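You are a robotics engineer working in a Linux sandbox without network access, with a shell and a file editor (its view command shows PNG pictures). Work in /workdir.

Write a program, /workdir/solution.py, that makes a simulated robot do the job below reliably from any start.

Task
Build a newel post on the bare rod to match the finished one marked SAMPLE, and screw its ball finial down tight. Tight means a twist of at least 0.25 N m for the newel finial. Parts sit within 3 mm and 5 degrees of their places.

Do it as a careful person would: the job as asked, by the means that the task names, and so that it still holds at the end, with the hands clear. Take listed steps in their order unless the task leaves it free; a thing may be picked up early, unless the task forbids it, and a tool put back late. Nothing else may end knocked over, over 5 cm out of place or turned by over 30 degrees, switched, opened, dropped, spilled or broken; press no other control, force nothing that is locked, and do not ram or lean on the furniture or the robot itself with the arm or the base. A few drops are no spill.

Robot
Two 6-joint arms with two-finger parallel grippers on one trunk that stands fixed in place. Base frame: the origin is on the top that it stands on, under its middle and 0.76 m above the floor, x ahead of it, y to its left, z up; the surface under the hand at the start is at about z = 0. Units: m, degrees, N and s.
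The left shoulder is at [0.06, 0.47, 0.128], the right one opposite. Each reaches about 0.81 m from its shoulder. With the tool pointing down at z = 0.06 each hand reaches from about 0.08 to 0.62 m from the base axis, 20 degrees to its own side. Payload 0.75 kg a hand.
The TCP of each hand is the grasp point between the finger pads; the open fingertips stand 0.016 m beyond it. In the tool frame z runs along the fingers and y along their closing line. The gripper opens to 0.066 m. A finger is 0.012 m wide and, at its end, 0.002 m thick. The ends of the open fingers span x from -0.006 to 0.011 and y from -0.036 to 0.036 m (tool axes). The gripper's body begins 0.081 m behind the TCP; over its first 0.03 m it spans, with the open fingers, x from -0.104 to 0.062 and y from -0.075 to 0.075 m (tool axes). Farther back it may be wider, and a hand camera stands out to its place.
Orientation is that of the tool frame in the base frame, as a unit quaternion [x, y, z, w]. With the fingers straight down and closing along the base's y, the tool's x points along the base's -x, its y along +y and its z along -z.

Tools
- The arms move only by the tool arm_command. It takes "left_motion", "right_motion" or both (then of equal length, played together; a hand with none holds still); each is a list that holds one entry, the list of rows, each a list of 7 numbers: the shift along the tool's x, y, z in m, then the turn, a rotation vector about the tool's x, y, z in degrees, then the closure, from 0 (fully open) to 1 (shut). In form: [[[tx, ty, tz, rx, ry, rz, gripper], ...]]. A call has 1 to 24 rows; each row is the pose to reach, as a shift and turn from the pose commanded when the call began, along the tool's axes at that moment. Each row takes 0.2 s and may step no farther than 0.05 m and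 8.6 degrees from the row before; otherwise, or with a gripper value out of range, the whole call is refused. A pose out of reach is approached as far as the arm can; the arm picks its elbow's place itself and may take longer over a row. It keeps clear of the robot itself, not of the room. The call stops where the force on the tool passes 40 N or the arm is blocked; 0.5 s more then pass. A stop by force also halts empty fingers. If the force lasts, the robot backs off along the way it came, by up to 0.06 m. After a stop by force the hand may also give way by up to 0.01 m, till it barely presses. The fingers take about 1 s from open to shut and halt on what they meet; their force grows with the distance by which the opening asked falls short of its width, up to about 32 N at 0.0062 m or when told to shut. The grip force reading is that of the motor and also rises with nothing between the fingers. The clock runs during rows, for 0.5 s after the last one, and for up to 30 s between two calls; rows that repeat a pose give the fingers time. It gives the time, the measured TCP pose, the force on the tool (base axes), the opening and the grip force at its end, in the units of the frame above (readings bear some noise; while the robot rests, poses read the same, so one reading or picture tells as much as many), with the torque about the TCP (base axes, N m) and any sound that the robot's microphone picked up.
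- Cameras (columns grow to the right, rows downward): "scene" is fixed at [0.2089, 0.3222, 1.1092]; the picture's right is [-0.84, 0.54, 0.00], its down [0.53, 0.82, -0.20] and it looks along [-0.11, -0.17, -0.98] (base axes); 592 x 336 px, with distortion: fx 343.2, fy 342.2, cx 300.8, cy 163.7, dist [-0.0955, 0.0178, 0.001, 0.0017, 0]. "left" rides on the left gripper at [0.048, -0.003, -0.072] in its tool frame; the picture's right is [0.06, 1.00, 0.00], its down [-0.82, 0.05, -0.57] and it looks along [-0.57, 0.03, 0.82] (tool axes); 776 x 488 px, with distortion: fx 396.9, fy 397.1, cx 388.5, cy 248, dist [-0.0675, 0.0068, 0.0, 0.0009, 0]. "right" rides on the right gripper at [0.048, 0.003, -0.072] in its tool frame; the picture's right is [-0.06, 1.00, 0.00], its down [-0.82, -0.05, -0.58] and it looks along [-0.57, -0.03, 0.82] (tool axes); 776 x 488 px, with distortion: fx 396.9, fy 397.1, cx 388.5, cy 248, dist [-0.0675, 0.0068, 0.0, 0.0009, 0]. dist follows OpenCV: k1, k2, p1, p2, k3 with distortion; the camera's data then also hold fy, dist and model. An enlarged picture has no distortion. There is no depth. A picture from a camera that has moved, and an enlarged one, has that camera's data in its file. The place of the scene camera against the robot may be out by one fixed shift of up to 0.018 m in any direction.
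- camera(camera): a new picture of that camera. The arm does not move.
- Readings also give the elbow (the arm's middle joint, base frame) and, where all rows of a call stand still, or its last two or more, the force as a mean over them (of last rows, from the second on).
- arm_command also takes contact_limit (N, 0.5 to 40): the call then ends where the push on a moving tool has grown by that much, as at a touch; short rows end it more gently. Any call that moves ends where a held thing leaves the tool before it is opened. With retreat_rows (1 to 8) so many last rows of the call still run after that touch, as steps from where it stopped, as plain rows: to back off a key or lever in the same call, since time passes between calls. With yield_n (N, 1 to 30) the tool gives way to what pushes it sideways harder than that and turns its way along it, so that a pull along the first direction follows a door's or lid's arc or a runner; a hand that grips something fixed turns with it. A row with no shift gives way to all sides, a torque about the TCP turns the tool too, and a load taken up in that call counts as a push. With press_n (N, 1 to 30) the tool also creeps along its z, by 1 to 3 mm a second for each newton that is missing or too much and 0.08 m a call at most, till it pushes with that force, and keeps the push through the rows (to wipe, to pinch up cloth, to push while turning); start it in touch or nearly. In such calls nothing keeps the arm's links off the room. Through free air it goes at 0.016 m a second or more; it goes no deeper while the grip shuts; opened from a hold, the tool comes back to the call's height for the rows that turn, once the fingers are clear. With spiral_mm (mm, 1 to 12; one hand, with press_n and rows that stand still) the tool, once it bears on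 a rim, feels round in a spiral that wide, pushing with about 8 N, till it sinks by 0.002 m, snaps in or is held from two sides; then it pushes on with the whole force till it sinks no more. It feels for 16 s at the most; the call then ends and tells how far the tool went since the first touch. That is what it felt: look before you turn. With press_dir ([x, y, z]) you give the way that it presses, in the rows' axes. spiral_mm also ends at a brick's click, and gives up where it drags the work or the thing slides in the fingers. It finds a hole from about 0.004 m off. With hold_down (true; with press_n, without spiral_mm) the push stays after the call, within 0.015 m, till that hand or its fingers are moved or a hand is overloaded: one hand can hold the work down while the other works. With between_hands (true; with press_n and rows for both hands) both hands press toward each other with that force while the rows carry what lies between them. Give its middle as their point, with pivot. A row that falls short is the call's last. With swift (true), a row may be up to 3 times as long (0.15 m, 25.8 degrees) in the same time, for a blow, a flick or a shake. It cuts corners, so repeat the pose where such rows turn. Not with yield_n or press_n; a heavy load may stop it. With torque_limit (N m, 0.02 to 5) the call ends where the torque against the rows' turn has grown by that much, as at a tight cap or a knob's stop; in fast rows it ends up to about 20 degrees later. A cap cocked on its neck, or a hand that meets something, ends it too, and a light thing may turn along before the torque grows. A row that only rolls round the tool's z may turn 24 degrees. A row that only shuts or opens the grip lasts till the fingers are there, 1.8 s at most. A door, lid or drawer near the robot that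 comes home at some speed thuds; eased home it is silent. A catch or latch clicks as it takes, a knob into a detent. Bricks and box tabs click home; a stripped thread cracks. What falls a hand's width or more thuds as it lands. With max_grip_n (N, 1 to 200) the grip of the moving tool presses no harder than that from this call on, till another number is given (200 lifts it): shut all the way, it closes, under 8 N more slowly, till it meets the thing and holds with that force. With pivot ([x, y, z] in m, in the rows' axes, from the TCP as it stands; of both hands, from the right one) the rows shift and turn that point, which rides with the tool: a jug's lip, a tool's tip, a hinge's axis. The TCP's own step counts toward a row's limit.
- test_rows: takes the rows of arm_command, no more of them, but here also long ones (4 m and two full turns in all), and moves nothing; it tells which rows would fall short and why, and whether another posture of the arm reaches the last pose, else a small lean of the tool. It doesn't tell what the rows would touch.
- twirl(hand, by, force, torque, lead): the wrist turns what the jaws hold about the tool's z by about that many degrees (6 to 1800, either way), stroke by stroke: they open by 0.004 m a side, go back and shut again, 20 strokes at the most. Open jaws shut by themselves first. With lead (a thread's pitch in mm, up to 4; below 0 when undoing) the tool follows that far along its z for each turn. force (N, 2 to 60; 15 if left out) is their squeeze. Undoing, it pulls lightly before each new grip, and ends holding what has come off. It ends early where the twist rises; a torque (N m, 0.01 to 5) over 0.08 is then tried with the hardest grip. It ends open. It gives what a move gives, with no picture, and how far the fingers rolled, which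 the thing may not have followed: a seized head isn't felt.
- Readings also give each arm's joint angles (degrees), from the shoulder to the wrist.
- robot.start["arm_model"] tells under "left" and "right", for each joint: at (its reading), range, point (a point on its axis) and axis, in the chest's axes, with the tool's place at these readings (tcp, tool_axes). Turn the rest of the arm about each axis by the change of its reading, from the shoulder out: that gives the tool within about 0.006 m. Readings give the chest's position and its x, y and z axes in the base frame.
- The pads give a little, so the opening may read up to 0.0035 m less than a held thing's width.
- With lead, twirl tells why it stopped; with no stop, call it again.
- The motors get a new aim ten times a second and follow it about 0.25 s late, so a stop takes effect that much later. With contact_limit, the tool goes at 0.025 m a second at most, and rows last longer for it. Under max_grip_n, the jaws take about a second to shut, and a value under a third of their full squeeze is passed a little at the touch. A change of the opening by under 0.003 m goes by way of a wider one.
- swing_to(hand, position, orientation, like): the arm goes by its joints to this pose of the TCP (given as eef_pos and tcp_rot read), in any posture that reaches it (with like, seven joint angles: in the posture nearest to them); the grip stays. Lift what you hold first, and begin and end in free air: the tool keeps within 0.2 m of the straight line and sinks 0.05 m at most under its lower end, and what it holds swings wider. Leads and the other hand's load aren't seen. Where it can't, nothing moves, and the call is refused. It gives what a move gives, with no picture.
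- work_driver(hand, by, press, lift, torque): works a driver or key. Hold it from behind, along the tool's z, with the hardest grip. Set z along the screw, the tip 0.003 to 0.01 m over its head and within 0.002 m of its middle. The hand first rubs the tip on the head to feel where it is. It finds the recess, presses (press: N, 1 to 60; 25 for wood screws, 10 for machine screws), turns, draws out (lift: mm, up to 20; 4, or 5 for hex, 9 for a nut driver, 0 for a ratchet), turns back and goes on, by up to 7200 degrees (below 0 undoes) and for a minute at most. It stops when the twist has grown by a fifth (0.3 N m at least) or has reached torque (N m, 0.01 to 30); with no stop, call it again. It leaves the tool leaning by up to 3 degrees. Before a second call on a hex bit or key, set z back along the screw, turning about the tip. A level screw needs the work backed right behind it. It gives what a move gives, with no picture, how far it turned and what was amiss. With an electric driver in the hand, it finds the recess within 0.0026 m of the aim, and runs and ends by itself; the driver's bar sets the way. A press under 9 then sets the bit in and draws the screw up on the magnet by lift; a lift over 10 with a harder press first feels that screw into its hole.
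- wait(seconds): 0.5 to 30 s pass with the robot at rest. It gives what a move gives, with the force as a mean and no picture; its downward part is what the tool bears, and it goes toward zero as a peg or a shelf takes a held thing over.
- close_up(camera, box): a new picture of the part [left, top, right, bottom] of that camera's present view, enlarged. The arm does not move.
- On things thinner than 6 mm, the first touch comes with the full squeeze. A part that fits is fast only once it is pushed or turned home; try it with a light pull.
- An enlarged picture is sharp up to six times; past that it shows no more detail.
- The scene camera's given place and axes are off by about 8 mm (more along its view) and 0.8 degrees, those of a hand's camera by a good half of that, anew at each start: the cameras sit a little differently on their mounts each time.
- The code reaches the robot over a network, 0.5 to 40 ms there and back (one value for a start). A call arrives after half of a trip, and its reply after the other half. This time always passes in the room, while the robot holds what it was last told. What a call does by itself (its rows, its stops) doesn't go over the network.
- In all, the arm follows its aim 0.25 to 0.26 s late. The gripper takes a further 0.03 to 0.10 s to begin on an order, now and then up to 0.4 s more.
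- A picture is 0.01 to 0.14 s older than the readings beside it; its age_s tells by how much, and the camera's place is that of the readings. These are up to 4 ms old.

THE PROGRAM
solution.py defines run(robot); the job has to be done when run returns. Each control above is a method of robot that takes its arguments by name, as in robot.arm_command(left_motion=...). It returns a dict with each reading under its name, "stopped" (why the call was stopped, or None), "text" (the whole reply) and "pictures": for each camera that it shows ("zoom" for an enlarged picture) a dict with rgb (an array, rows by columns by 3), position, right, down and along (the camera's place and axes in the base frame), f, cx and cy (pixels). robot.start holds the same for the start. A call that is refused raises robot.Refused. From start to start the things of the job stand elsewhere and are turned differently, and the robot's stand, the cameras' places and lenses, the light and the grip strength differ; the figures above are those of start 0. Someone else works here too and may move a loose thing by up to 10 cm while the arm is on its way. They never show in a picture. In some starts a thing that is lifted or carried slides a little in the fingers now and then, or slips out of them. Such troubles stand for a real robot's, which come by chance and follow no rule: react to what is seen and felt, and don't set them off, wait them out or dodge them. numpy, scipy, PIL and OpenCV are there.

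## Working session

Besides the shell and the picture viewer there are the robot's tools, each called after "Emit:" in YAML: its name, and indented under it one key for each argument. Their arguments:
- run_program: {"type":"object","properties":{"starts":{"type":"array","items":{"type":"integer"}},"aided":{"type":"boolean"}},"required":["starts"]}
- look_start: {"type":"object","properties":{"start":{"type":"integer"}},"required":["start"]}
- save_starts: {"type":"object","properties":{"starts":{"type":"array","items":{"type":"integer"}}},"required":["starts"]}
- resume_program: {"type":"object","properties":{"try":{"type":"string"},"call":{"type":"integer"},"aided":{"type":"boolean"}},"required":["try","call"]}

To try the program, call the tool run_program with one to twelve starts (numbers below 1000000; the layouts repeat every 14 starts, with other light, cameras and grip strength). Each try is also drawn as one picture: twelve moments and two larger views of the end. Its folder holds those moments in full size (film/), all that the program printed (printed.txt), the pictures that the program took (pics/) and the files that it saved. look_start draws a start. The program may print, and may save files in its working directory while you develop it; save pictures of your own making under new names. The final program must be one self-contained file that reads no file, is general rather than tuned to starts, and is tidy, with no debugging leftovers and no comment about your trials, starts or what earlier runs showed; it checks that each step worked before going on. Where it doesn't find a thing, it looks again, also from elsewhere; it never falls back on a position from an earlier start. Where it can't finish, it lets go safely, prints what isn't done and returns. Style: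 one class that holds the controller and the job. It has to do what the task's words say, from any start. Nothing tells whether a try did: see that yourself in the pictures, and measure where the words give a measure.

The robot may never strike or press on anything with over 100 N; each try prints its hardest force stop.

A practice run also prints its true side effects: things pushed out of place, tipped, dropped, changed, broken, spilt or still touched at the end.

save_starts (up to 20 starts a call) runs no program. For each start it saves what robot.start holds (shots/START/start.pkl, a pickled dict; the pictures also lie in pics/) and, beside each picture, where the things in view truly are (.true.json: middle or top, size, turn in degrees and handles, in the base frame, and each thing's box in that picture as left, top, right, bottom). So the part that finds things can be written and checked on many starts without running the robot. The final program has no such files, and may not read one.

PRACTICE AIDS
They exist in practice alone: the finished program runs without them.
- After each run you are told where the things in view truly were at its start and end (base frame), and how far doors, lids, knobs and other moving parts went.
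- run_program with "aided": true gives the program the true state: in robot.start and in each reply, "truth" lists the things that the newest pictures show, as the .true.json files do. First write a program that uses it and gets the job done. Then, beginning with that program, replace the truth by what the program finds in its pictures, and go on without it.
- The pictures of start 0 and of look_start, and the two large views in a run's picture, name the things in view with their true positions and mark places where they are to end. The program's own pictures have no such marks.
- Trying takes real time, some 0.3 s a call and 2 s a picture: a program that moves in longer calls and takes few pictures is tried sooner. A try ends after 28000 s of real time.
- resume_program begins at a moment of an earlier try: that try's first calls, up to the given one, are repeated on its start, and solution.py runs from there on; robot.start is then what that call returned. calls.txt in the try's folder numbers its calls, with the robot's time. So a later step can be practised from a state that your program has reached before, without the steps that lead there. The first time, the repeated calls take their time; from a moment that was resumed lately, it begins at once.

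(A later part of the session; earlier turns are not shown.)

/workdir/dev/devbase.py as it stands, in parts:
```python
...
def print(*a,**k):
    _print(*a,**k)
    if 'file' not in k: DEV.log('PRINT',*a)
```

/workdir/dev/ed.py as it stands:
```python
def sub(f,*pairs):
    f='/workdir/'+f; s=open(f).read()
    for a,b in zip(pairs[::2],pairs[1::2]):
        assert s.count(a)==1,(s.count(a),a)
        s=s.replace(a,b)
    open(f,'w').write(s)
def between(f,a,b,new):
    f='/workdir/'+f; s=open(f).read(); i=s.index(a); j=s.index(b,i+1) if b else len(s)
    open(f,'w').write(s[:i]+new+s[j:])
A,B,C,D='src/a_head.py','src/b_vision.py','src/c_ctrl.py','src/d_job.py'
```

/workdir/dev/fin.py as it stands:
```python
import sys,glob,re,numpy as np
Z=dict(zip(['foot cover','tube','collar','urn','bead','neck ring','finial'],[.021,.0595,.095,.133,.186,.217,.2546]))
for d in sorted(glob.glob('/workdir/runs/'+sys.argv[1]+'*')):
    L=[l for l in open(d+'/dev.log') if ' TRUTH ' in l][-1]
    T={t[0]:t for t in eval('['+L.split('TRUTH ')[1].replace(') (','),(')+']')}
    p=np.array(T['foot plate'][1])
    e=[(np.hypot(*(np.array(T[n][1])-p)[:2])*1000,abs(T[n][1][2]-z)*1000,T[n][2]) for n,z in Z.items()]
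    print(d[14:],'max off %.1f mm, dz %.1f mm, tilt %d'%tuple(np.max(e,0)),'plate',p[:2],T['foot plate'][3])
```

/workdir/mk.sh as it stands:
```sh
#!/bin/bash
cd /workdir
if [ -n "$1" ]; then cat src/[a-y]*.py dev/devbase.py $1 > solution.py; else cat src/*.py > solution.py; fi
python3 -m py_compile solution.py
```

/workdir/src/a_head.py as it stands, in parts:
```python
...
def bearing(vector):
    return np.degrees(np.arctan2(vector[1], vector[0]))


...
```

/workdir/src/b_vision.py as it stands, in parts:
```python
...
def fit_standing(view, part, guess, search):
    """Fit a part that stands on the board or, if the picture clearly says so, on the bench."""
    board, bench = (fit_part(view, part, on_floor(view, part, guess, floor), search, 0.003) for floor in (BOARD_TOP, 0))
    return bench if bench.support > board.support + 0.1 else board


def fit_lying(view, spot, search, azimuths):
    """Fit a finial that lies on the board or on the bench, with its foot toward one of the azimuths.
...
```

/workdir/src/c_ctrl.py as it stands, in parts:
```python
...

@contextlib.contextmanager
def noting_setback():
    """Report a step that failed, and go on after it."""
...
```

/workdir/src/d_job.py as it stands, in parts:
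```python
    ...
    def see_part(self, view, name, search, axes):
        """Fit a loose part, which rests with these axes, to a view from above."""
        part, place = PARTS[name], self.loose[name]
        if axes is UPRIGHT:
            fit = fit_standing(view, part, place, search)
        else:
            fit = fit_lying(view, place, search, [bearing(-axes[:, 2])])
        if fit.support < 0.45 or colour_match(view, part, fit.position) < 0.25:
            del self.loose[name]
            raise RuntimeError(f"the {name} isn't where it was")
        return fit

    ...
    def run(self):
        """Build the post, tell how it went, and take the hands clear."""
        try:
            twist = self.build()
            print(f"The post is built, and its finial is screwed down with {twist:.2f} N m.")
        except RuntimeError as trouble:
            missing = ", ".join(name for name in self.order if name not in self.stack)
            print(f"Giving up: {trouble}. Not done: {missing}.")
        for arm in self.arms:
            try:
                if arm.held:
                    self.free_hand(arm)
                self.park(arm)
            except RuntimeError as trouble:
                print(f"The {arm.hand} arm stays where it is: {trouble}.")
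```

```bash
cd /workdir && cat > /tmp/p1.py <<'EOF'
exec(open('/workdir/dev/ed.py').read())
sub(D, '''            fit = fit_standing(view, part, place, search)
        else:
            fit = fit_lying(view, place, search, [bearing(-axes[:, 2])])
        if fit.support < 0.45 or colour_match''', '''            fit, least = fit_standing(view, part, place, search), 0.45
        else:
            fit, least = fit_lying(view, place, search, [bearing(-axes[:, 2])]), 0.35
        if fit.support < least or colour_match''')
sub(C, '''    try:
        yield
    except RuntimeError as trouble:''', '''    try:
        yield
    except TROUBLES as trouble:''')
sub(C, '''@contextlib.contextmanager
def noting_setback():''', '''# What a failed step raises, and what a fit raises that has nothing to go on.
TROUBLES = (RuntimeError, ValueError)


@contextlib.contextmanager
def noting_setback():''')
sub(D, '''        except RuntimeError as trouble:
            missing''', '''        except TROUBLES as trouble:
            missing''')
sub(D, '''            except RuntimeError as trouble:
                print(f"The {arm.hand} arm stays''', '''            except TROUBLES as trouble:
                print(f"The {arm.hand} arm stays''')
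EOF
python3 /tmp/p1.py && cat dev/e13.py && ./mk.sh dev/e13.py && echo ok; cat dev/devbase.py | head -120
```

```text
def run(robot):
    d=Dev(robot)
    try: d.run()
    except Exception as e: print('CRASH',repr(e)); d.log(traceback.format_exc())
    d.checkpoint('end'); d.show(*PARTS,'foot plate'); print('real %.0f'%(time.time()-d.t0))
ok

import pickle, time, inspect, traceback, os
np.set_printoptions(precision=1,suppress=True,linewidth=200)
def who(): return '>'.join(f.function for f in inspect.stack(0)[::-1] if f.function in STEPS)
STEPS=('right_finial topple find_rod approach draw_plate_out find_posts calibrate read_sample survey watch_post sight_tip pick bring_over_rod thread lower sweep regrip run_down wring reach_ball free_hand is_fitted height_on_rod watch_held pivot_held travel settle rise set_jaws tighten centre_on_ball stroke park').split()
class Dev(NewelBuilder):
    def __init__(s,robot,state=None):
        global DEV; DEV=s; s.n=0; s.jf=open('joints.log','w'); s.lf=open('dev.log','w'); s.tr={}; s.t0=time.time()
        if state is None: super().__init__(robot)
        else:
            s.__dict__.update(state); s.robot=robot; robot.start={**robot.start,'pictures':s.start0['pictures'],'arm_model':s.start0['arm_model']}
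            for a in s.arms: a.backdrop=getattr(a,'backdrop',None)
            s.__dict__.setdefault('toppled',None); s.__dict__.setdefault('stands',[p*[1,1,0]+BOARD_TOP*UP for p in state.get('first',[])])
        s.upd(robot.start)
    def checkpoint(s,tag):
        d={k:v for k,v in vars(s).items() if k not in ('jf','lf','robot','t0','last')}; d['start0']=getattr(s,'start0',s.robot.start)
        d['readings']={k:v for k,v in s.readings.items() if k!='pictures'}
        pickle.dump(d,open('state_%03d_%s.pkl'%(s.n,tag.replace(' ','_')),'wb'))
    def upd(s,r):
        for t in r.get('truth') or []:
            if t['name'].startswith('newel'):
                n=t['name'][6:]; old=s.tr.get(n); s.tr[n]=t
                if old and (np.linalg.norm(np.subtract(old['centre'],t['centre']))>.0025 or abs(old['tilt']-t['tilt'])>2) and not any(a.held and a.held.name==n for a in s.arms): s.log('MOVED',n,old['centre'],'->',t['centre'],'tilt',t['tilt'],'yaw',t['yaw'])
    def log(s,*a): print(s.n,*a,file=s.lf,flush=True)
    def call(s,control,**k):
        try: r=super().call(control,**k)
        finally: s.n+=1
        s.upd(r); s.last=r
        if 'left_eef_pos' in r and control not in ('camera','close_up'):
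            h=k.get('hand') or ('right' if 'right_motion' in k else 'left')
            a=s.arms[h=='right']; p,R=s.pose(a)
            extra=[l for l in r['text'].split('\n') if not l.startswith(('t:','left_','right_','chest','left joints','right joints'))]
            s.log(who(),h[0],'t',r['t'],'p',p*1000,'az %.0f lean %.1f'%tool_angles(R),'F',r[h+'_contact_force'],'Mz',r[h+'_moment'][2],'w %.1f'%(1000*r[h+'_gripper_width']),r[h+'_finger_force'],{x:y for x,y in k.items() if x not in ('left_motion','right_motion','position','orientation','like','hand')} or '',' | '.join(extra))
        return r
    def send(s,arm,poses,**o):
        q0=s.joints(arm); r=super().send(arm,poses,**o); c=inverse_kinematics(arm,*arm.command)
        if c is not None: print(s.n,arm.hand[0],s.readings['t'],int(bool(r)),len(poses),*np.round(np.r_[q0,c,s.joints(arm)],3),file=s.jf,flush=True)
        return r
    def calibrated(s,arm,picture):
        v=super().calibrated(arm,picture); d={k:x for k,x in vars(v).items() if k not in ('gradient','rgb','fields','colours')}; d['gains']=arm.gains
        d['png']=cv2.imencode('.png',np.clip(v.rgb*0.6,0,255).astype(np.uint8))[1]; d['truth']=dict(s.tr); d['stack']=list(s.stack); d['hand']=arm.hand; d['tool']=s.pose(arm)
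        s.vn='%03d_%s'%(s.n,who().replace('>','-')); pickle.dump(d,open('view_%s.pkl'%s.vn,'wb')); return v
    def show(s,*names):
        s.call('camera',camera='scene')
        s.log('TRUTH',*[(n,s.tr[n]['centre'],s.tr[n]['tilt'],s.tr[n]['yaw']) for n in names if n in s.tr])
    def watch_held(s,arm,*a,**k):
        t0=arm.post.tip.copy(); f0,a0=s.held_pose(arm); r=super().watch_held(arm,*a,**k); f,A=s.held_pose(arm); n=arm.held.name
        tr=''
        if n in s.tr and 'foot plate' in s.tr: tr=(np.r_[s.tr[n]['centre'][:2],s.tr[n]['foot_top_z'][0]]-np.r_[s.tr['foot plate']['centre'][:2],ROD_TOP])*1000,s.tr[n]['tilt']
        s.log('WATCH',r,'corr',(f-f0)*1000,'tip',(arm.post.tip-t0)*1000,to_rotvec(A@a0.T),'foot-tip',(f-arm.post.tip)*1000,'tilt %.1f'%np.degrees(np.arccos(A[2,2])),'true',tr); return r
    def put_on(s,name):
        s.checkpoint(name); s.log('=====',name,'real %.0f'%(time.time()-s.t0)); super().put_on(name)
    def tighten(s,f):
        s.checkpoint('tighten'); s.log('===== tighten real %.0f'%(time.time()-s.t0)); return super().tighten(f)
    def plan_strokes(s,f):
        p=super().plan_strokes(f); s.log('STROKES',p.arm.hand,p.lean,p.first,p.last,p.way_in); return p
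    def see_ball(s,arm,search):
        super().see_ball(arm,search); s.log('BALL',s.loose[FINIAL]*1000,[(s.tr[n]['yaw'],s.tr[n]['foot_top_z'][0]) for n in (FINIAL,'foot plate')])
    def twist(s,p):
        t=super().twist(p); s.log('TWIST %.2f'%t); return t
    def height_on_rod(s,w,name):
        h=super().height_on_rod(w,name); s.log('HEIGHT',name,h and round(h*1000,1)); return h
    def calibrate_joints(s,*a):
        r=super().calibrate_joints(*a); s.log('CAL',r,[(arm.offsets,arm.mount_twist,arm.mount*1000) for arm in s.arms],s.rod*1000); return r
    def plan_grip(s,arm,name,f):
        t,az=super().plan_grip(arm,name,f); s.log('PLAN',name,'rod az %.0f'%az,'grip %.0f %.0f'%tool_angles(t),'room %.1f'%(1000*s.room(arm,s.grip_pose(name,s.loose[name],t),s.opening_for(name),name))); return t,az
    def plan_righting(s,w):
        t=time.time(); a,tool,(st,ax)=r=super().plan_righting(w); td=ax@lying_axes(w).T@tool
        s.log('RIGHTING foot %.0f'%w,a.hand,'grip %.0f %.0f'%tool_angles(tool),'stand',st*1000,'upright' if ax[2,2]>.9 else 'lying %.0f'%bearing(-ax[:,2]),'down %.0f %.0f'%tool_angles(td),'jaw tilt %.0f'%np.degrees(np.arcsin(td[2,1])),'%.1fs'%(time.time()-t)); return r
    def survey(s,name):
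        r=super().survey(name); s.log('LOOSE',{n:(np.round(p*1000).astype(int).tolist(),int(1000*np.linalg.norm(p[:2]-s.tr[n]['centre'][:2])) if n in s.tr else '') for n,p in s.loose.items()}); return r

def traced(name,fmt):
    f=globals()[name]
    def g(*a):
        r=f(*a); DEV.log(name,fmt(r,a))
        pickle.dump([x for x in a[1:]],open('args_%s_%s.pkl'%(DEV.vn,name),'wb'))
        return r
    globals()[name]=g
traced('fit_standing',lambda f,a:'%s %.2f col %.1f'%(f.position*1000,f.support,colour_match(a[0],a[1],f.position)))
if 0: traced('fit_part',lambda f,a:'%s %.2f col %.1f'%(f.position*1000,f.support,colour_match(a[0],a[1],f.position)))
traced('fit_post',lambda f,a:'%s tip %s yaw %.1f %.2f rod %.2f plate %.2f'%(f.position*1000,f.tip*1000,bearing(f.axes[:,0]),f.support,f.rod_support,f.plate_support))
traced('fit_lying',lambda f,a:'%s %.2f neck %.2f az %.0f'%(f.position*1000,f.support,neck_glint(a[0],f),bearing(-f.axes[:,2])))
traced('fit_crown',lambda f,a:'%s %.2f'%((f.position-a[2])*1000,f.support))
traced('fit_tip',lambda f,a:'%s %.2f'%((f.position-a[1])*1000,f.support))
traced('fit_from_side',lambda f,a:'%s %s %.2f col %.1f'%((f.position-a[2])*1000,to_rotvec(f.axes@a[3].T),f.support,colour_match(a[0],a[1],f.position)))
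traced('fit_sample',lambda f,a:'%s %.2f'%(f[0]==list(PARTS) or f[0],f[1]))
traced('find_plates',lambda r,a:[(f.position*1000,round(f.support,2)) for f in r])
traced('find_label',lambda r,a:r)
_print=print
def print(*a,**k):
    _print(*a,**k)
    if 'file' not in k: DEV.log('PRINT',*a)
```

Emit:
run_program:
  starts: [1060,1117,245,246,247,248,249,250,251,252,253,254]
  aided: true

```text
start 1060: the program ran to its end; ended at 701 s after 419 calls; force stops 0; side effects: none; picture: runs/051_start1060/film.png
truly, at the start (base frame, m): newel foot plate middle [0.145, -0.024, 0.118], turned -98.0 degrees; newel foot cover middle [0.093, 0.134, 0.026], turned -86.0 degrees; newel tube middle [0.153, 0.298, 0.043], turned -86.0 degrees; newel collar middle [0.024, 0.29, 0.023], turned -86.0 degrees; newel urn middle [0.159, 0.214, 0.045], turned -86.0 degrees; newel bead middle [0.076, 0.228, 0.038], turned -86.0 degrees; newel neck ring middle [0.016, 0.169, 0.023], turned -86.0 degrees; newel finial middle [0.174, 0.129, 0.045], turned -86.0 degrees; gear wheel middle [0.512, -0.521, 0.04], turned -90.0 degrees; cement flake middle [0.394, -0.38, 0.002], turned 29.0 degrees; cement flake middle [0.458, -0.39, 0.002], turned 71.0 degrees; cement flake middle [0.448, -0.354, 0.002], turned 48.0 degrees; cement flake middle [0.482, -0.376, 0.002], turned -57.0 degrees; cement flake middle [0.487, -0.335, 0.002], turned 35.0 degrees; wire end middle [0.461, -0.314, 0.001], turned -47.0 degrees; cement flake middle [0.426, -0.3, 0.002], turned 13.0 degrees
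truly, at the end (base frame, m): 
Setback: the foot cover slipped out of the fingers.
Setback: the tube isn't where it was.
Setback: the urn slipped out of the fingers.
The urn isn't to be seen on the bench.
The urn isn't to be seen on the bench.
The urn isn't to be seen on the bench.
The urn isn't to be seen on the bench.
The urn isn't to be seen on the bench.
The urn isn't to be seen on the bench.
The urn isn't to be seen on the bench.
Giving up: the urn couldn't be put on the rod. Not done: urn, bead, neck ring, finial.
real 1194

start 1117: the program ran to its end; ended at 712 s after 468 calls; force stops 0; side effects: none; picture: runs/051_start1117/film.png
truly, at the start (base frame, m): newel foot plate middle [0.143, -0.031, 0.118], turned -89.0 degrees; newel foot cover middle [0.094, 0.112, 0.026], turned -90.0 degrees; newel tube middle [0.165, 0.271, 0.043], turned -90.0 degrees; newel collar middle [0.035, 0.272, 0.023], turned -90.0 degrees; newel urn middle [0.165, 0.186, 0.045], turned -90.0 degrees; newel bead middle [0.083, 0.207, 0.038], turned -90.0 degrees; newel neck ring middle [0.019, 0.152, 0.023], turned -90.0 degrees; newel finial middle [0.174, 0.101, 0.045], turned -90.0 degrees; gear wheel middle [0.512, -0.521, 0.04], turned -90.0 degrees; cement flake middle [0.394, -0.38, 0.002], turned 29.0 degrees; cement flake middle [0.458, -0.39, 0.002], turned 71.0 degrees; cement flake middle [0.448, -0.354, 0.002], turned 48.0 degrees; clamp nut middle [0.34, 0.317, 0.03], turned -6.0 degrees; cement flake middle [0.482, -0.376, 0.002], turned -57.0 degrees; gate clamp middle [0.374, 0.335, 0.026], turned -6.0 degrees; clamp nut middle [0.383, 0.306, 0.016], turned 176.0 degrees
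truly, at the end (base frame, m): 
truly, parts that move: pliers handle turns from 0 (shut) to 32 (open) degrees: 0 at the start, 0 to 0 on the way, 0 at the end
The post is built, and its finial is screwed down with 0.44 N m.
real 1320

start 245: the program ran to its end; ended at 677 s after 456 calls; force stops 0; side effects: none; picture: runs/051_start245/film.png
truly, at the start (base frame, m): newel foot plate middle [0.156, -0.025, 0.118], turned -99.0 degrees; newel foot cover middle [0.098, 0.123, 0.026], turned -89.0 degrees; newel tube middle [0.164, 0.285, 0.043], turned -89.0 degrees; newel collar middle [0.034, 0.282, 0.023], turned -89.0 degrees; newel urn middle [0.166, 0.2, 0.045], turned -89.0 degrees; newel bead middle [0.084, 0.218, 0.038], turned -89.0 degrees; newel neck ring middle [0.022, 0.161, 0.023], turned -89.0 degrees; newel finial middle [0.179, 0.115, 0.045], turned -89.0 degrees; gear wheel middle [0.512, -0.521, 0.04], turned -90.0 degrees; cement flake middle [0.394, -0.38, 0.002], turned 29.0 degrees; cement flake middle [0.458, -0.39, 0.002], turned 71.0 degrees; cement flake middle [0.448, -0.354, 0.002], turned 48.0 degrees; cement flake middle [0.482, -0.376, 0.002], turned -57.0 degrees; cement flake middle [0.487, -0.335, 0.002], turned 35.0 degrees; ball finial middle [0.317, 0.55, 0.034], turned 151.0 degrees; wire end middle [0.461, -0.314, 0.001], turned -47.0 degrees
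truly, at the end (base frame, m): 
The post is built, and its finial is screwed down with 0.42 N m.
real 1248

start 246: the program ran to its end; ended at 681 s after 460 calls; force stops 0; side effects: none; picture: runs/051_start246/film.png
truly, at the start (base frame, m): newel foot plate middle [0.133, -0.03, 0.118], turned -94.0 degrees; newel foot cover middle [0.077, 0.119, 0.026], turned -89.0 degrees; newel tube middle [0.144, 0.28, 0.043], turned -89.0 degrees; newel collar middle [0.014, 0.277, 0.023], turned -89.0 degrees; newel urn middle [0.146, 0.195, 0.045], turned -89.0 degrees; newel bead middle [0.063, 0.213, 0.038], turned -89.0 degrees; newel neck ring middle [0.001, 0.157, 0.023], turned -89.0 degrees; newel finial middle [0.157, 0.11, 0.045], turned -89.0 degrees; gear wheel middle [0.512, -0.521, 0.04], turned -90.0 degrees; cement flake middle [0.394, -0.38, 0.002], turned 29.0 degrees; cement flake middle [0.458, -0.39, 0.002], turned 71.0 degrees; cement flake middle [0.448, -0.354, 0.002], turned 48.0 degrees; cement flake middle [0.482, -0.376, 0.002], turned -57.0 degrees; wire end middle [0.461, -0.314, 0.001], turned -47.0 degrees; cement flake middle [0.426, -0.3, 0.002], turned 13.0 degrees; rusty plate middle [0.296, -0.332, 0.002], turned -90.0 degrees
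truly, at the end (base frame, m): 
truly, parts that move: pliers handle turns from 0 (shut) to 32 (open) degrees: 0 at the start, 0 to 0 on the way, 0 at the end
The post is built, and its finial is screwed down with 0.68 N m.
real 1261

start 247: the program ran to its end; ended at 716 s after 467 calls; force stops 0; side effects: none; picture: runs/051_start247/film.png
truly, at the start (base frame, m): newel foot plate middle [0.158, -0.03, 0.118], turned -100.0 degrees; newel foot cover middle [0.1, 0.122, 0.026], turned -90.0 degrees; newel tube middle [0.169, 0.283, 0.043], turned -90.0 degrees; newel collar middle [0.039, 0.282, 0.023], turned -90.0 degrees; newel urn middle [0.17, 0.198, 0.045], turned -90.0 degrees; newel bead middle [0.088, 0.217, 0.038], turned -90.0 degrees; newel neck ring middle [0.025, 0.162, 0.023], turned -90.0 degrees; newel finial middle [0.18, 0.113, 0.045], turned -90.0 degrees; gear wheel middle [0.512, -0.521, 0.04], turned -90.0 degrees; cement flake middle [0.394, -0.38, 0.002], turned 29.0 degrees; cement flake middle [0.458, -0.39, 0.002], turned 71.0 degrees; cement flake middle [0.448, -0.354, 0.002], turned 48.0 degrees; cement flake middle [0.487, -0.335, 0.002], turned 35.0 degrees; wire end middle [0.461, -0.314, 0.001], turned -47.0 degrees; cement flake middle [0.426, -0.3, 0.002], turned 13.0 degrees; rusty plate middle [0.296, -0.332, 0.002], turned -90.0 degrees
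truly, at the end (base frame, m): 
Setback: the urn isn't where it was.
The post is built, and its finial is screwed down with 0.45 N m.
real 1344

start 248: the program ran to its end; ended at 726 s after 476 calls; force stops 0; side effects: none; picture: runs/051_start248/film.png
truly, at the start (base frame, m): newel foot plate middle [0.145, -0.024, 0.118], turned -98.0 degrees; newel foot cover middle [0.093, 0.134, 0.026], turned -86.0 degrees; newel tube middle [0.153, 0.298, 0.043], turned -86.0 degrees; newel collar middle [0.024, 0.29, 0.023], turned -86.0 degrees; newel urn middle [0.159, 0.214, 0.045], turned -86.0 degrees; newel bead middle [0.076, 0.228, 0.038], turned -86.0 degrees; newel neck ring middle [0.016, 0.169, 0.023], turned -86.0 degrees; newel finial middle [0.174, 0.129, 0.045], turned -86.0 degrees; gear wheel middle [0.512, -0.521, 0.04], turned -90.0 degrees; cement flake middle [0.394, -0.38, 0.002], turned 29.0 degrees; cement flake middle [0.458, -0.39, 0.002], turned 71.0 degrees; cement flake middle [0.448, -0.354, 0.002], turned 48.0 degrees; cement flake middle [0.482, -0.376, 0.002], turned -57.0 degrees; wire end middle [0.461, -0.314, 0.001], turned -47.0 degrees; cement flake middle [0.426, -0.3, 0.002], turned 13.0 degrees; rusty plate middle [0.296, -0.332, 0.002], turned -90.0 degrees
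truly, at the end (base frame, m): newel foot plate middle [0.145, -0.025, 0.118], turned -98.0 degrees; newel foot cover middle [0.145, -0.025, 0.021], turned 127.0 degrees; newel tube middle [0.145, -0.025, 0.059], turned -92.0 degrees; newel collar middle [0.145, -0.024, 0.095], turned 113.0 degrees; newel urn middle [0.145, -0.025, 0.133], turned -112.0 degrees; newel bead middle [0.144, -0.025, 0.186], turned -82.0 degrees; newel neck ring middle [0.145, -0.025, 0.217], turned -92.0 degrees; newel finial middle [0.145, -0.025, 0.255], turned -152.0 degrees; stained base cover middle [0.394, 0.487, 0.014], turned -32.0 degrees; glass clip middle [0.381, 0.454, 0.01], turned -35.0 degrees; pipe elbow middle [0.391, 0.58, 0.022], turned -106.0 degrees; gate clamp middle [0.374, 0.335, 0.026], turned -6.0 degrees; gear wheel middle [0.512, -0.521, 0.04], turned -90.0 degrees; end cap middle [0.444, 0.441, 0.009], turned 0.0 degrees; cement flake middle [0.394, -0.38, 0.002], turned 29.0 degrees; ribbed ball middle [0.29, 0.641, 0.035], turned 110.0 degrees
The post is built, and its finial is screwed down with 0.45 N m.
real 1330

start 249: the program ran to its end; ended at 709 s after 485 calls; force stops 0; side effects: none; picture: runs/051_start249/film.png
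truly, at the start (base frame, m): newel foot plate middle [0.143, -0.031, 0.118], turned -89.0 degrees; newel foot cover middle [0.094, 0.112, 0.026], turned -90.0 degrees; newel tube middle [0.165, 0.271, 0.043], turned -90.0 degrees; newel collar middle [0.035, 0.272, 0.023], turned -90.0 degrees; newel urn middle [0.165, 0.186, 0.045], turned -90.0 degrees; newel bead middle [0.083, 0.207, 0.038], turned -90.0 degrees; newel neck ring middle [0.019, 0.152, 0.023], turned -90.0 degrees; newel finial middle [0.174, 0.101, 0.045], turned -90.0 degrees; gear wheel middle [0.512, -0.521, 0.04], turned -90.0 degrees; cement flake middle [0.394, -0.38, 0.002], turned 29.0 degrees; cement flake middle [0.458, -0.39, 0.002], turned 71.0 degrees; cement flake middle [0.448, -0.354, 0.002], turned 48.0 degrees; cement flake middle [0.482, -0.376, 0.002], turned -57.0 degrees; wire end middle [0.461, -0.314, 0.001], turned -47.0 degrees; cement flake middle [0.426, -0.3, 0.002], turned 13.0 degrees; rusty plate middle [0.296, -0.332, 0.002], turned -90.0 degrees
truly, at the end (base frame, m): newel foot plate middle [0.143, -0.032, 0.118], turned -89.0 degrees; newel foot cover middle [0.143, -0.032, 0.021], turned 56.0 degrees; newel tube middle [0.143, -0.032, 0.059], turned -106.0 degrees; newel collar middle [0.143, -0.032, 0.095], turned 101.0 degrees; newel urn middle [0.143, -0.032, 0.133], turned -125.0 degrees; newel bead middle [0.142, -0.032, 0.186], turned -96.0 degrees; newel neck ring middle [0.143, -0.032, 0.217], turned -102.0 degrees; newel finial middle [0.143, -0.032, 0.255], turned -129.0 degrees; ball finial middle [0.317, 0.55, 0.034], turned 151.0 degrees; ball finial middle [0.229, 0.521, 0.031], turned 37.0 degrees; pipe elbow middle [0.391, 0.58,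 0.022], turned -106.0 degrees; gate clamp middle [0.374, 0.335, 0.026], turned -6.0 degrees; gear wheel middle [0.512, -0.521, 0.04], turned -90.0 degrees; end cap middle [0.444, 0.441, 0.009], turned 0.0 degrees; cement flake middle [0.394, -0.38, 0.002], turned 29.0 degrees; round blank middle [0.363, 0.614, 0.019], turned -92.0 degrees
Setback: the neck ring slipped out of the fingers.
The post is built, and its finial is screwed down with 0.43 N m.
real 1369

start 250: the program ran to its end; ended at 699 s after 463 calls; force stops 0; side effects: none; picture: runs/051_start250/film.png
truly, at the start (base frame, m): newel foot plate middle [0.136, -0.019, 0.118], turned -93.0 degrees; newel foot cover middle [0.087, 0.124, 0.026], turned -88.0 degrees; newel tube middle [0.152, 0.286, 0.043], turned -88.0 degrees; newel collar middle [0.022, 0.282, 0.023], turned -88.0 degrees; newel urn middle [0.155, 0.201, 0.045], turned -88.0 degrees; newel bead middle [0.072, 0.219, 0.038], turned -88.0 degrees; newel neck ring middle [0.011, 0.162, 0.023], turned -88.0 degrees; newel finial middle [0.167, 0.116, 0.045], turned -88.0 degrees; gear wheel middle [0.512, -0.521, 0.04], turned -90.0 degrees; cement flake middle [0.394, -0.38, 0.002], turned 29.0 degrees; cement flake middle [0.458, -0.39, 0.002], turned 71.0 degrees; cement flake middle [0.448, -0.354, 0.002], turned 48.0 degrees; cement flake middle [0.482, -0.376, 0.002], turned -57.0 degrees; wire end middle [0.461, -0.314, 0.001], turned -47.0 degrees; cement flake middle [0.426, -0.3, 0.002], turned 13.0 degrees; rusty plate middle [0.296, -0.332, 0.002], turned -90.0 degrees
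truly, at the end (base frame, m): 
The post is built, and its finial is screwed down with 0.44 N m.
real 1343

start 251: the program ran to its end; ended at 696 s after 485 calls; force stops 0; side effects: none; picture: runs/051_start251/film.png
truly, at the start (base frame, m): newel foot plate middle [0.147, -0.018, 0.118], turned -86.0 degrees; newel foot cover middle [0.078, 0.131, 0.026], turned -89.0 degrees; newel tube middle [0.145, 0.292, 0.043], turned -89.0 degrees; newel collar middle [0.015, 0.29, 0.023], turned -89.0 degrees; newel urn middle [0.147, 0.207, 0.045], turned -89.0 degrees; newel bead middle [0.065, 0.225, 0.038], turned -89.0 degrees; newel neck ring middle [0.003, 0.169, 0.023], turned -89.0 degrees; newel finial middle [0.159, 0.122, 0.045], turned -89.0 degrees; gear wheel middle [0.512, -0.521, 0.04], turned -90.0 degrees; cement flake middle [0.394, -0.38, 0.002], turned 29.0 degrees; cement flake middle [0.458, -0.39, 0.002], turned 71.0 degrees; cement flake middle [0.448, -0.354, 0.002], turned 48.0 degrees; cement flake middle [0.482, -0.376, 0.002], turned -57.0 degrees; cement flake middle [0.487, -0.335, 0.002], turned 35.0 degrees; wire end middle [0.461, -0.314, 0.001], turned -47.0 degrees; cement flake middle [0.426, -0.3, 0.002], turned 13.0 degrees
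truly, at the end (base frame, m): 
The post is built, and its finial is screwed down with 0.46 N m.
real 1335

start 252: the program ran to its end; ended at 684 s after 452 calls; force stops 0; side effects: none; picture: runs/051_start252/film.png
truly, at the start (base frame, m): 
truly, at the end (base frame, m): 
truly, parts that move: pliers handle turns from 0 (shut) to 32 (open) degrees: 0 at the start, 0 to 0 on the way, 0 at the end
The post is built, and its finial is screwed down with 0.42 N m.
real 1289

start 253: the program ran to its end; ended at 676 s after 459 calls; force stops 0; side effects: none; picture: runs/051_start253/film.png
truly, at the start (base frame, m): newel foot plate middle [0.139, -0.016, 0.118], turned -84.0 degrees; newel foot cover middle [0.09, 0.125, 0.026], turned -90.0 degrees; newel tube middle [0.16, 0.285, 0.043], turned -90.0 degrees; newel collar middle [0.03, 0.285, 0.023], turned -90.0 degrees; newel urn middle [0.16, 0.2, 0.045], turned -90.0 degrees; newel bead middle [0.078, 0.22, 0.038], turned -90.0 degrees; newel neck ring middle [0.015, 0.165, 0.023], turned -90.0 degrees; newel finial middle [0.17, 0.115, 0.045], turned -90.0 degrees; gear wheel middle [0.512, -0.521, 0.04], turned -90.0 degrees; cement flake middle [0.394, -0.38, 0.002], turned 29.0 degrees; cement flake middle [0.458, -0.39, 0.002], turned 71.0 degrees; gate clamp middle [0.374, 0.335, 0.026], turned -6.0 degrees; clamp nut middle [0.34, 0.317, 0.03], turned -6.0 degrees; cement flake middle [0.448, -0.354, 0.002], turned 48.0 degrees; cement flake middle [0.482, -0.376, 0.002], turned -57.0 degrees; glass clip middle [0.381, 0.454, 0.01], turned -35.0 degrees
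truly, at the end (base frame, m): 
The post is built, and its finial is screwed down with 0.48 N m.
real 1325

start 254: the program ran to its end; ended at 702 s after 473 calls; force stops 0; side effects: none; picture: runs/051_start254/film.png
truly, at the start (base frame, m): newel foot plate middle [0.133, -0.022, 0.118], turned -90.0 degrees; newel foot cover middle [0.081, 0.135, 0.026], turned -88.0 degrees; newel tube middle [0.147, 0.296, 0.043], turned -88.0 degrees; newel collar middle [0.017, 0.293, 0.023], turned -88.0 degrees; newel urn middle [0.149, 0.211, 0.045], turned -88.0 degrees; newel bead middle [0.067, 0.229, 0.038], turned -88.0 degrees; newel neck ring middle [0.005, 0.173, 0.023], turned -88.0 degrees; newel finial middle [0.161, 0.127, 0.045], turned -88.0 degrees; gear wheel middle [0.512, -0.521, 0.04], turned -90.0 degrees; cement flake middle [0.394, -0.38, 0.002], turned 29.0 degrees; cement flake middle [0.458, -0.39, 0.002], turned 71.0 degrees; cement flake middle [0.448, -0.354, 0.002], turned 48.0 degrees; cement flake middle [0.482, -0.376, 0.002], turned -57.0 degrees; cement flake middle [0.487, -0.335, 0.002], turned 35.0 degrees; wire end middle [0.461, -0.314, 0.001], turned -47.0 degrees; cement flake middle [0.426, -0.3, 0.002], turned 13.0 degrees
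truly, at the end (base frame, m): 
The post is built, and its finial is screwed down with 0.47 N m.
real 1312
```

```bash
cd /workdir && grep -n "MOVED\|PRINT\|=====\|LOOSE" runs/051_start1060/dev.log | cut -c1-260 | head -50; python3 dev/fin.py 051
```

```text
32:28 ===== foot cover real 133
35:32 LOOSE {'foot cover': ([96, 136, 15], 3), 'tube': ([156, 303, 15], 5), 'collar': ([27, 295, 15], 5), 'urn': ([162, 218, 15], 4), 'bead': ([79, 233, 15], 5), 'neck ring': ([21, 174, 15], 6), 'finial': ([178, 133, 15], 5)}
55:51 PRINT Setback: the foot cover slipped out of the fingers.
60:56 LOOSE {'tube': ([156, 303, 15], 5), 'collar': ([27, 295, 15], 5), 'urn': ([162, 218, 15], 4), 'bead': ([79, 233, 15], 5), 'neck ring': ([21, 174, 15], 6), 'finial': ([178, 133, 15], 5), 'foot cover': ([94, 141, 15], 3)}
119:108 ===== tube real 370
121:110 LOOSE {'tube': ([156, 303, 15], 5), 'collar': ([27, 295, 15], 5), 'urn': ([162, 218, 15], 4), 'bead': ([79, 233, 15], 5), 'neck ring': ([21, 174, 15], 6), 'finial': ([178, 133, 15], 5)}
131:119 MOVED tube [0.153, 0.298, 0.043] -> [0.087, 0.284, 0.043] tilt 0 yaw -87.0
134:120 PRINT Setback: the tube isn't where it was.
138:124 LOOSE {'collar': ([27, 295, 15], 5), 'urn': ([162, 218, 15], 4), 'bead': ([79, 233, 15], 5), 'neck ring': ([21, 174, 15], 6), 'finial': ([178, 133, 15], 5), 'tube': ([90, 287, 15], 3)}
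194:173 ===== collar real 534
196:175 LOOSE {'collar': ([27, 295, 15], 5), 'urn': ([162, 218, 15], 4), 'bead': ([79, 233, 15], 5), 'neck ring': ([21, 174, 15], 6), 'finial': ([178, 133, 15], 5)}
266:233 ===== urn real 680
268:235 LOOSE {'urn': ([162, 218, 15], 4), 'bead': ([79, 233, 15], 5), 'neck ring': ([21, 174, 15], 5), 'finial': ([178, 133, 15], 5)}
287:253 PRINT Setback: the urn slipped out of the fingers.
297:269 PRINT The urn isn't to be seen on the bench.
298:269 LOOSE {'bead': ([79, 233, 15], 6), 'neck ring': ([21, 174, 15], 5), 'finial': ([178, 133, 15], 5)}
318:292 PRINT The urn isn't to be seen on the bench.
319:292 LOOSE {'bead': ([79, 233, 15], 6), 'neck ring': ([21, 174, 15], 5), 'finial': ([178, 133, 15], 5)}
339:315 PRINT The urn isn't to be seen on the bench.
340:315 LOOSE {'bead': ([79, 233, 15], 6), 'neck ring': ([21, 174, 15], 5), 'finial': ([178, 133, 15], 5)}
360:338 PRINT The urn isn't to be seen on the bench.
361:338 LOOSE {'bead': ([79, 233, 15], 6), 'neck ring': ([21, 174, 15], 5), 'finial': ([178, 133, 15], 5)}
381:361 PRINT The urn isn't to be seen on the bench.
382:361 LOOSE {'bead': ([79, 233, 15], 6), 'neck ring': ([21, 174, 15], 5), 'finial': ([178, 133, 15], 5)}
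402:384 PRINT The urn isn't to be seen on the bench.
403:384 LOOSE {'bead': ([79, 233, 15], 6), 'neck ring': ([21, 174, 15], 5), 'finial': ([178, 133, 15], 5)}
423:407 PRINT The urn isn't to be seen on the bench.
424:407 LOOSE {'bead': ([79, 233, 15], 6), 'neck ring': ([21, 174, 15], 5), 'finial': ([178, 133, 15], 5)}
437:416 PRINT Giving up: the urn couldn't be put on the rod. Not done: urn, bead, neck ring, finial.
441:419 PRINT real 1194
051_start1060 max off 264.7 mm, dz 209.6 mm, tilt 72 plate [ 0.145 -0.026] -98.0
051_start1117 max off 1.0 mm, dz 0.5 mm, tilt 0 plate [ 0.144 -0.034] -90.0
051_start245 max off 1.0 mm, dz 0.5 mm, tilt 0 plate [ 0.156 -0.028] -100.0
051_start246 max off 1.0 mm, dz 0.5 mm, tilt 0 plate [ 0.134 -0.03 ] -95.0
051_start247 max off 1.4 mm, dz 0.5 mm, tilt 0 plate [ 0.158 -0.031] -100.0
051_start248 max off 1.0 mm, dz 0.5 mm, tilt 0 plate [ 0.145 -0.025] -98.0
051_start249 max off 1.0 mm, dz 0.5 mm, tilt 0 plate [ 0.143 -0.032] -89.0
051_start250 max off 1.0 mm, dz 0.5 mm, tilt 0 plate [ 0.136 -0.019] -93.0
051_start251 max off 1.4 mm, dz 0.5 mm, tilt 0 plate [ 0.147 -0.018] -86.0
051_start252 max off 1.4 mm, dz 0.5 mm, tilt 0 plate [ 0.146 -0.022] -89.0
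051_start253 max off 1.4 mm, dz 0.5 mm, tilt 0 plate [ 0.14  -0.017] -85.0
051_start254 max off 1.4 mm, dz 0.5 mm, tilt 0 plate [ 0.133 -0.023] -90.0
```

View /workdir/runs/051_start1060/film.png

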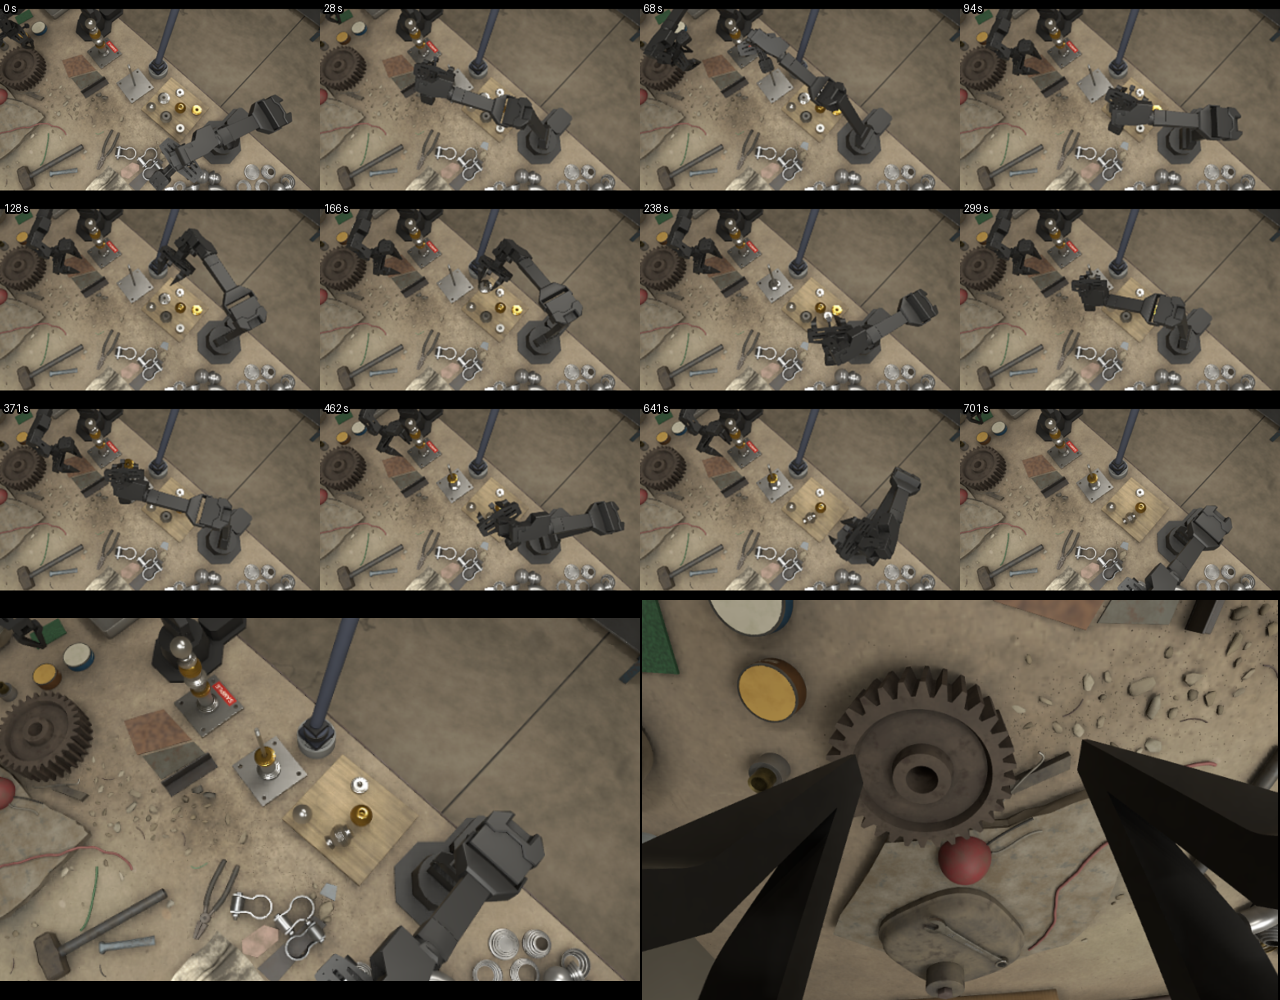

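```bash
cd /workdir && sed -n 268,298p runs/051_start1060/dev.log | cut -c1-230; tail -3 runs/051_start1060/dev.log | cut -c1-700; grep -h "slipped out" runs/0[2-5]*/printed.txt | sort | uniq -c
```

```text
235 LOOSE {'urn': ([162, 218, 15], 4), 'bead': ([79, 233, 15], 5), 'neck ring': ([21, 174, 15], 5), 'finial': ([178, 133, 15], 5)}
235 PLAN urn rod az -135 grip -110 44 room 15.1
236 watch_post>travel r t 396.6 p [ 295.1 -186.9  223.6] az -45 lean -33.5 F [-10.5, -6.6, -6.3] Mz -0.2 w 65.8 0.0  
237 fit_post [146.  -23.1  -3.4] tip [147.  -25.  233.6] yaw 82.6 0.91 rod 0.77 plate 0.98
238 fit_tip [-0.4  0.2  1.8] 0.67
239 sight_tip>travel l t 400.4 p [168.7  -0.4 274.9] az -135 lean 43.6 F [-6.7, 12.7, -5.4] Mz -0.18 w 66.4 0.2  
240 fit_post [146.4 -24.4  -1.2] tip [147.  -24.8 235.8] yaw 82.5 0.88 rod 0.91 plate 0.88
241 pick>approach>travel l t 404.1 p [167.  224.4 220.1] az -110 lean 44.3 F [8.8, -4.9, 3.4] Mz -0.18 w 66.4 0.2  
242 pick>approach l t 405.2 p [165.1 226.1 154.9] az -110 lean 43.9 F [1.3, 0.9, 5.2] Mz -0.21 w 66.4 0.2  
243 fit_standing [160.8 216.6  11.3] 0.99 col 1.0
244 pick>approach l t 408.6 p [165.3 224.3 100.9] az -110 lean 43.9 F [2.5, 1.4, 5.7] Mz -0.25 w 66.4 0.1 {'contact_limit': 20} 
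245 fit_standing [161.  216.2  13.1] 0.90 col 1.0
246 pick>approach l t 410.6 p [164.5 223.   77. ] az -110 lean 44.1 F [1.3, 0.4, 6.2] Mz -0.2 w 66.4 0.1 {'contact_limit': 20} 
247 fit_standing [161.  216.   13.7] 0.87 col 1.0
248 pick>approach l t 412.8 p [162.  222.4  56.5] az -110 lean 44.2 F [0.6, 0.4, 6.6] Mz -0.23 w 66.4 0.0 {'contact_limit': 20} 
249 fit_standing [160.2 216.   13.8] 0.79 col 1.0
250 pick>approach>settle l t 414.1 p [161.5 223.5  55.4] az -110 lean 44.2 F [0.1, 0.0, 6.0] Mz -0.19 w 66.4 0.0  
251 pick>set_jaws l t 415.6 p [161.7 223.3  55.1] az -110 lean 44.2 F [4.1, 5.0, 8.2] Mz -0.31 w 56.5 33.0 {'max_grip_n': 200} 
253 pick>rise l t 418.3 p [161.3 223.2 192.7] az -109 lean 44.4 F [-0.5, 0.8, 6.4] Mz -0.23 w 0.1 25.7  stopped in row 7 (left hand): the held thing left the tool; the commanded pose is now the measured one
253 PRINT Setback: the urn slipped out of the fingers.
254 free_hand>set_jaws l t 420.4 p [161.3 222.8 192. ] az -109 lean 44.6 F [-2.6, -1.0, 4.0] Mz 0.01 w 66.1 0.1 {'max_grip_n': 200} 
255 free_hand>rise l t 421.8 p [157.2 224.9 272.2] az -108 lean 44.8 F [2.9, -1.5, -6.9] Mz 0.13 w 66.1 0.0  
256 survey>survey>travel l t 423.4 p [177.1 248.4 298.6] az -103 lean 40.2 F [0.0, -1.8, -7.0] Mz 0.15 w 66.1 0.0  
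258 survey>survey>travel l t 426.9 p [195.5 230.5 295.5] az -147 lean 40.3 F [-7.4, 5.9, -6.8] Mz 0.17 w 66.1 0.0  
260 survey>survey>travel l t 430.6 p [218.2 302.5 297.8] az -88 lean 39.8 F [7.4, -1.8, 6.9] Mz -0.23 w 66.1 0.1  
262 survey>survey>travel l t 434.5 p [ 94.4 217.9 297.3] az -169 lean 39.9 F [-4.8, 7.3, -7.1] Mz 0.21 w 66.1 0.0  
264 survey>survey>travel l t 438.7 p [284.1 252.  294.9] az -84 lean 39.9 F [9.5, -4.2, 5.3] Mz -0.21 w 66.1 0.0  
266 survey>survey>travel l t 442.8 p [193.2 105.7 299.3] az -154 lean 40.2 F [-9.7, 10.8, -7.5] Mz 0.21 w 66.1 0.1  
268 survey>survey>travel l t 448.2 p [162.7 371.7 296.8] az -87 lean 39.5 F [8.4, -1.0, 5.2] Mz 0.22 w 66.1 0.0  
269 PRINT The urn isn't to be seen on the bench.
269 LOOSE {'bead': ([79, 233, 15], 6), 'neck ring': ([21, 174, 15], 5), 'finial': ([178, 133, 15], 5)}
418 park>travel r t 700.5 p [ 360.1 -467.1  357.8] az -179 lean 0.1 F [-11.7, 0.0, -11.6] Mz -0.02 w 65.8 0.0  
419 TRUTH ('foot cover', [0.145, -0.026, 0.021], 0, 129.0) ('tube', [0.145, -0.025, 0.06], 0, 57.0) ('collar', [0.145, -0.027, 0.095], 0, 113.0) ('urn', [0.15, 0.229, 0.042], 72, -88.0) ('bead', [0.074, 0.229, 0.038], 0, -88.0) ('neck ring', [0.016, 0.17, 0.023], 0, -86.0) ('finial', [0.174, 0.129, 0.045], 0, -86.0) ('foot plate', [0.145, -0.026, 0.118], 0, -98.0)
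419 PRINT real 1194
      4 Setback: the bead slipped out of the fingers.
      2 Setback: the collar slipped out of the fingers.
      5 Setback: the finial slipped out of the fingers.
      4 Setback: the foot cover slipped out of the fingers.
      4 Setback: the neck ring slipped out of the fingers.
     10 Setback: the tube slipped out of the fingers.
     15 Setback: the urn slipped out of the fingers.
```

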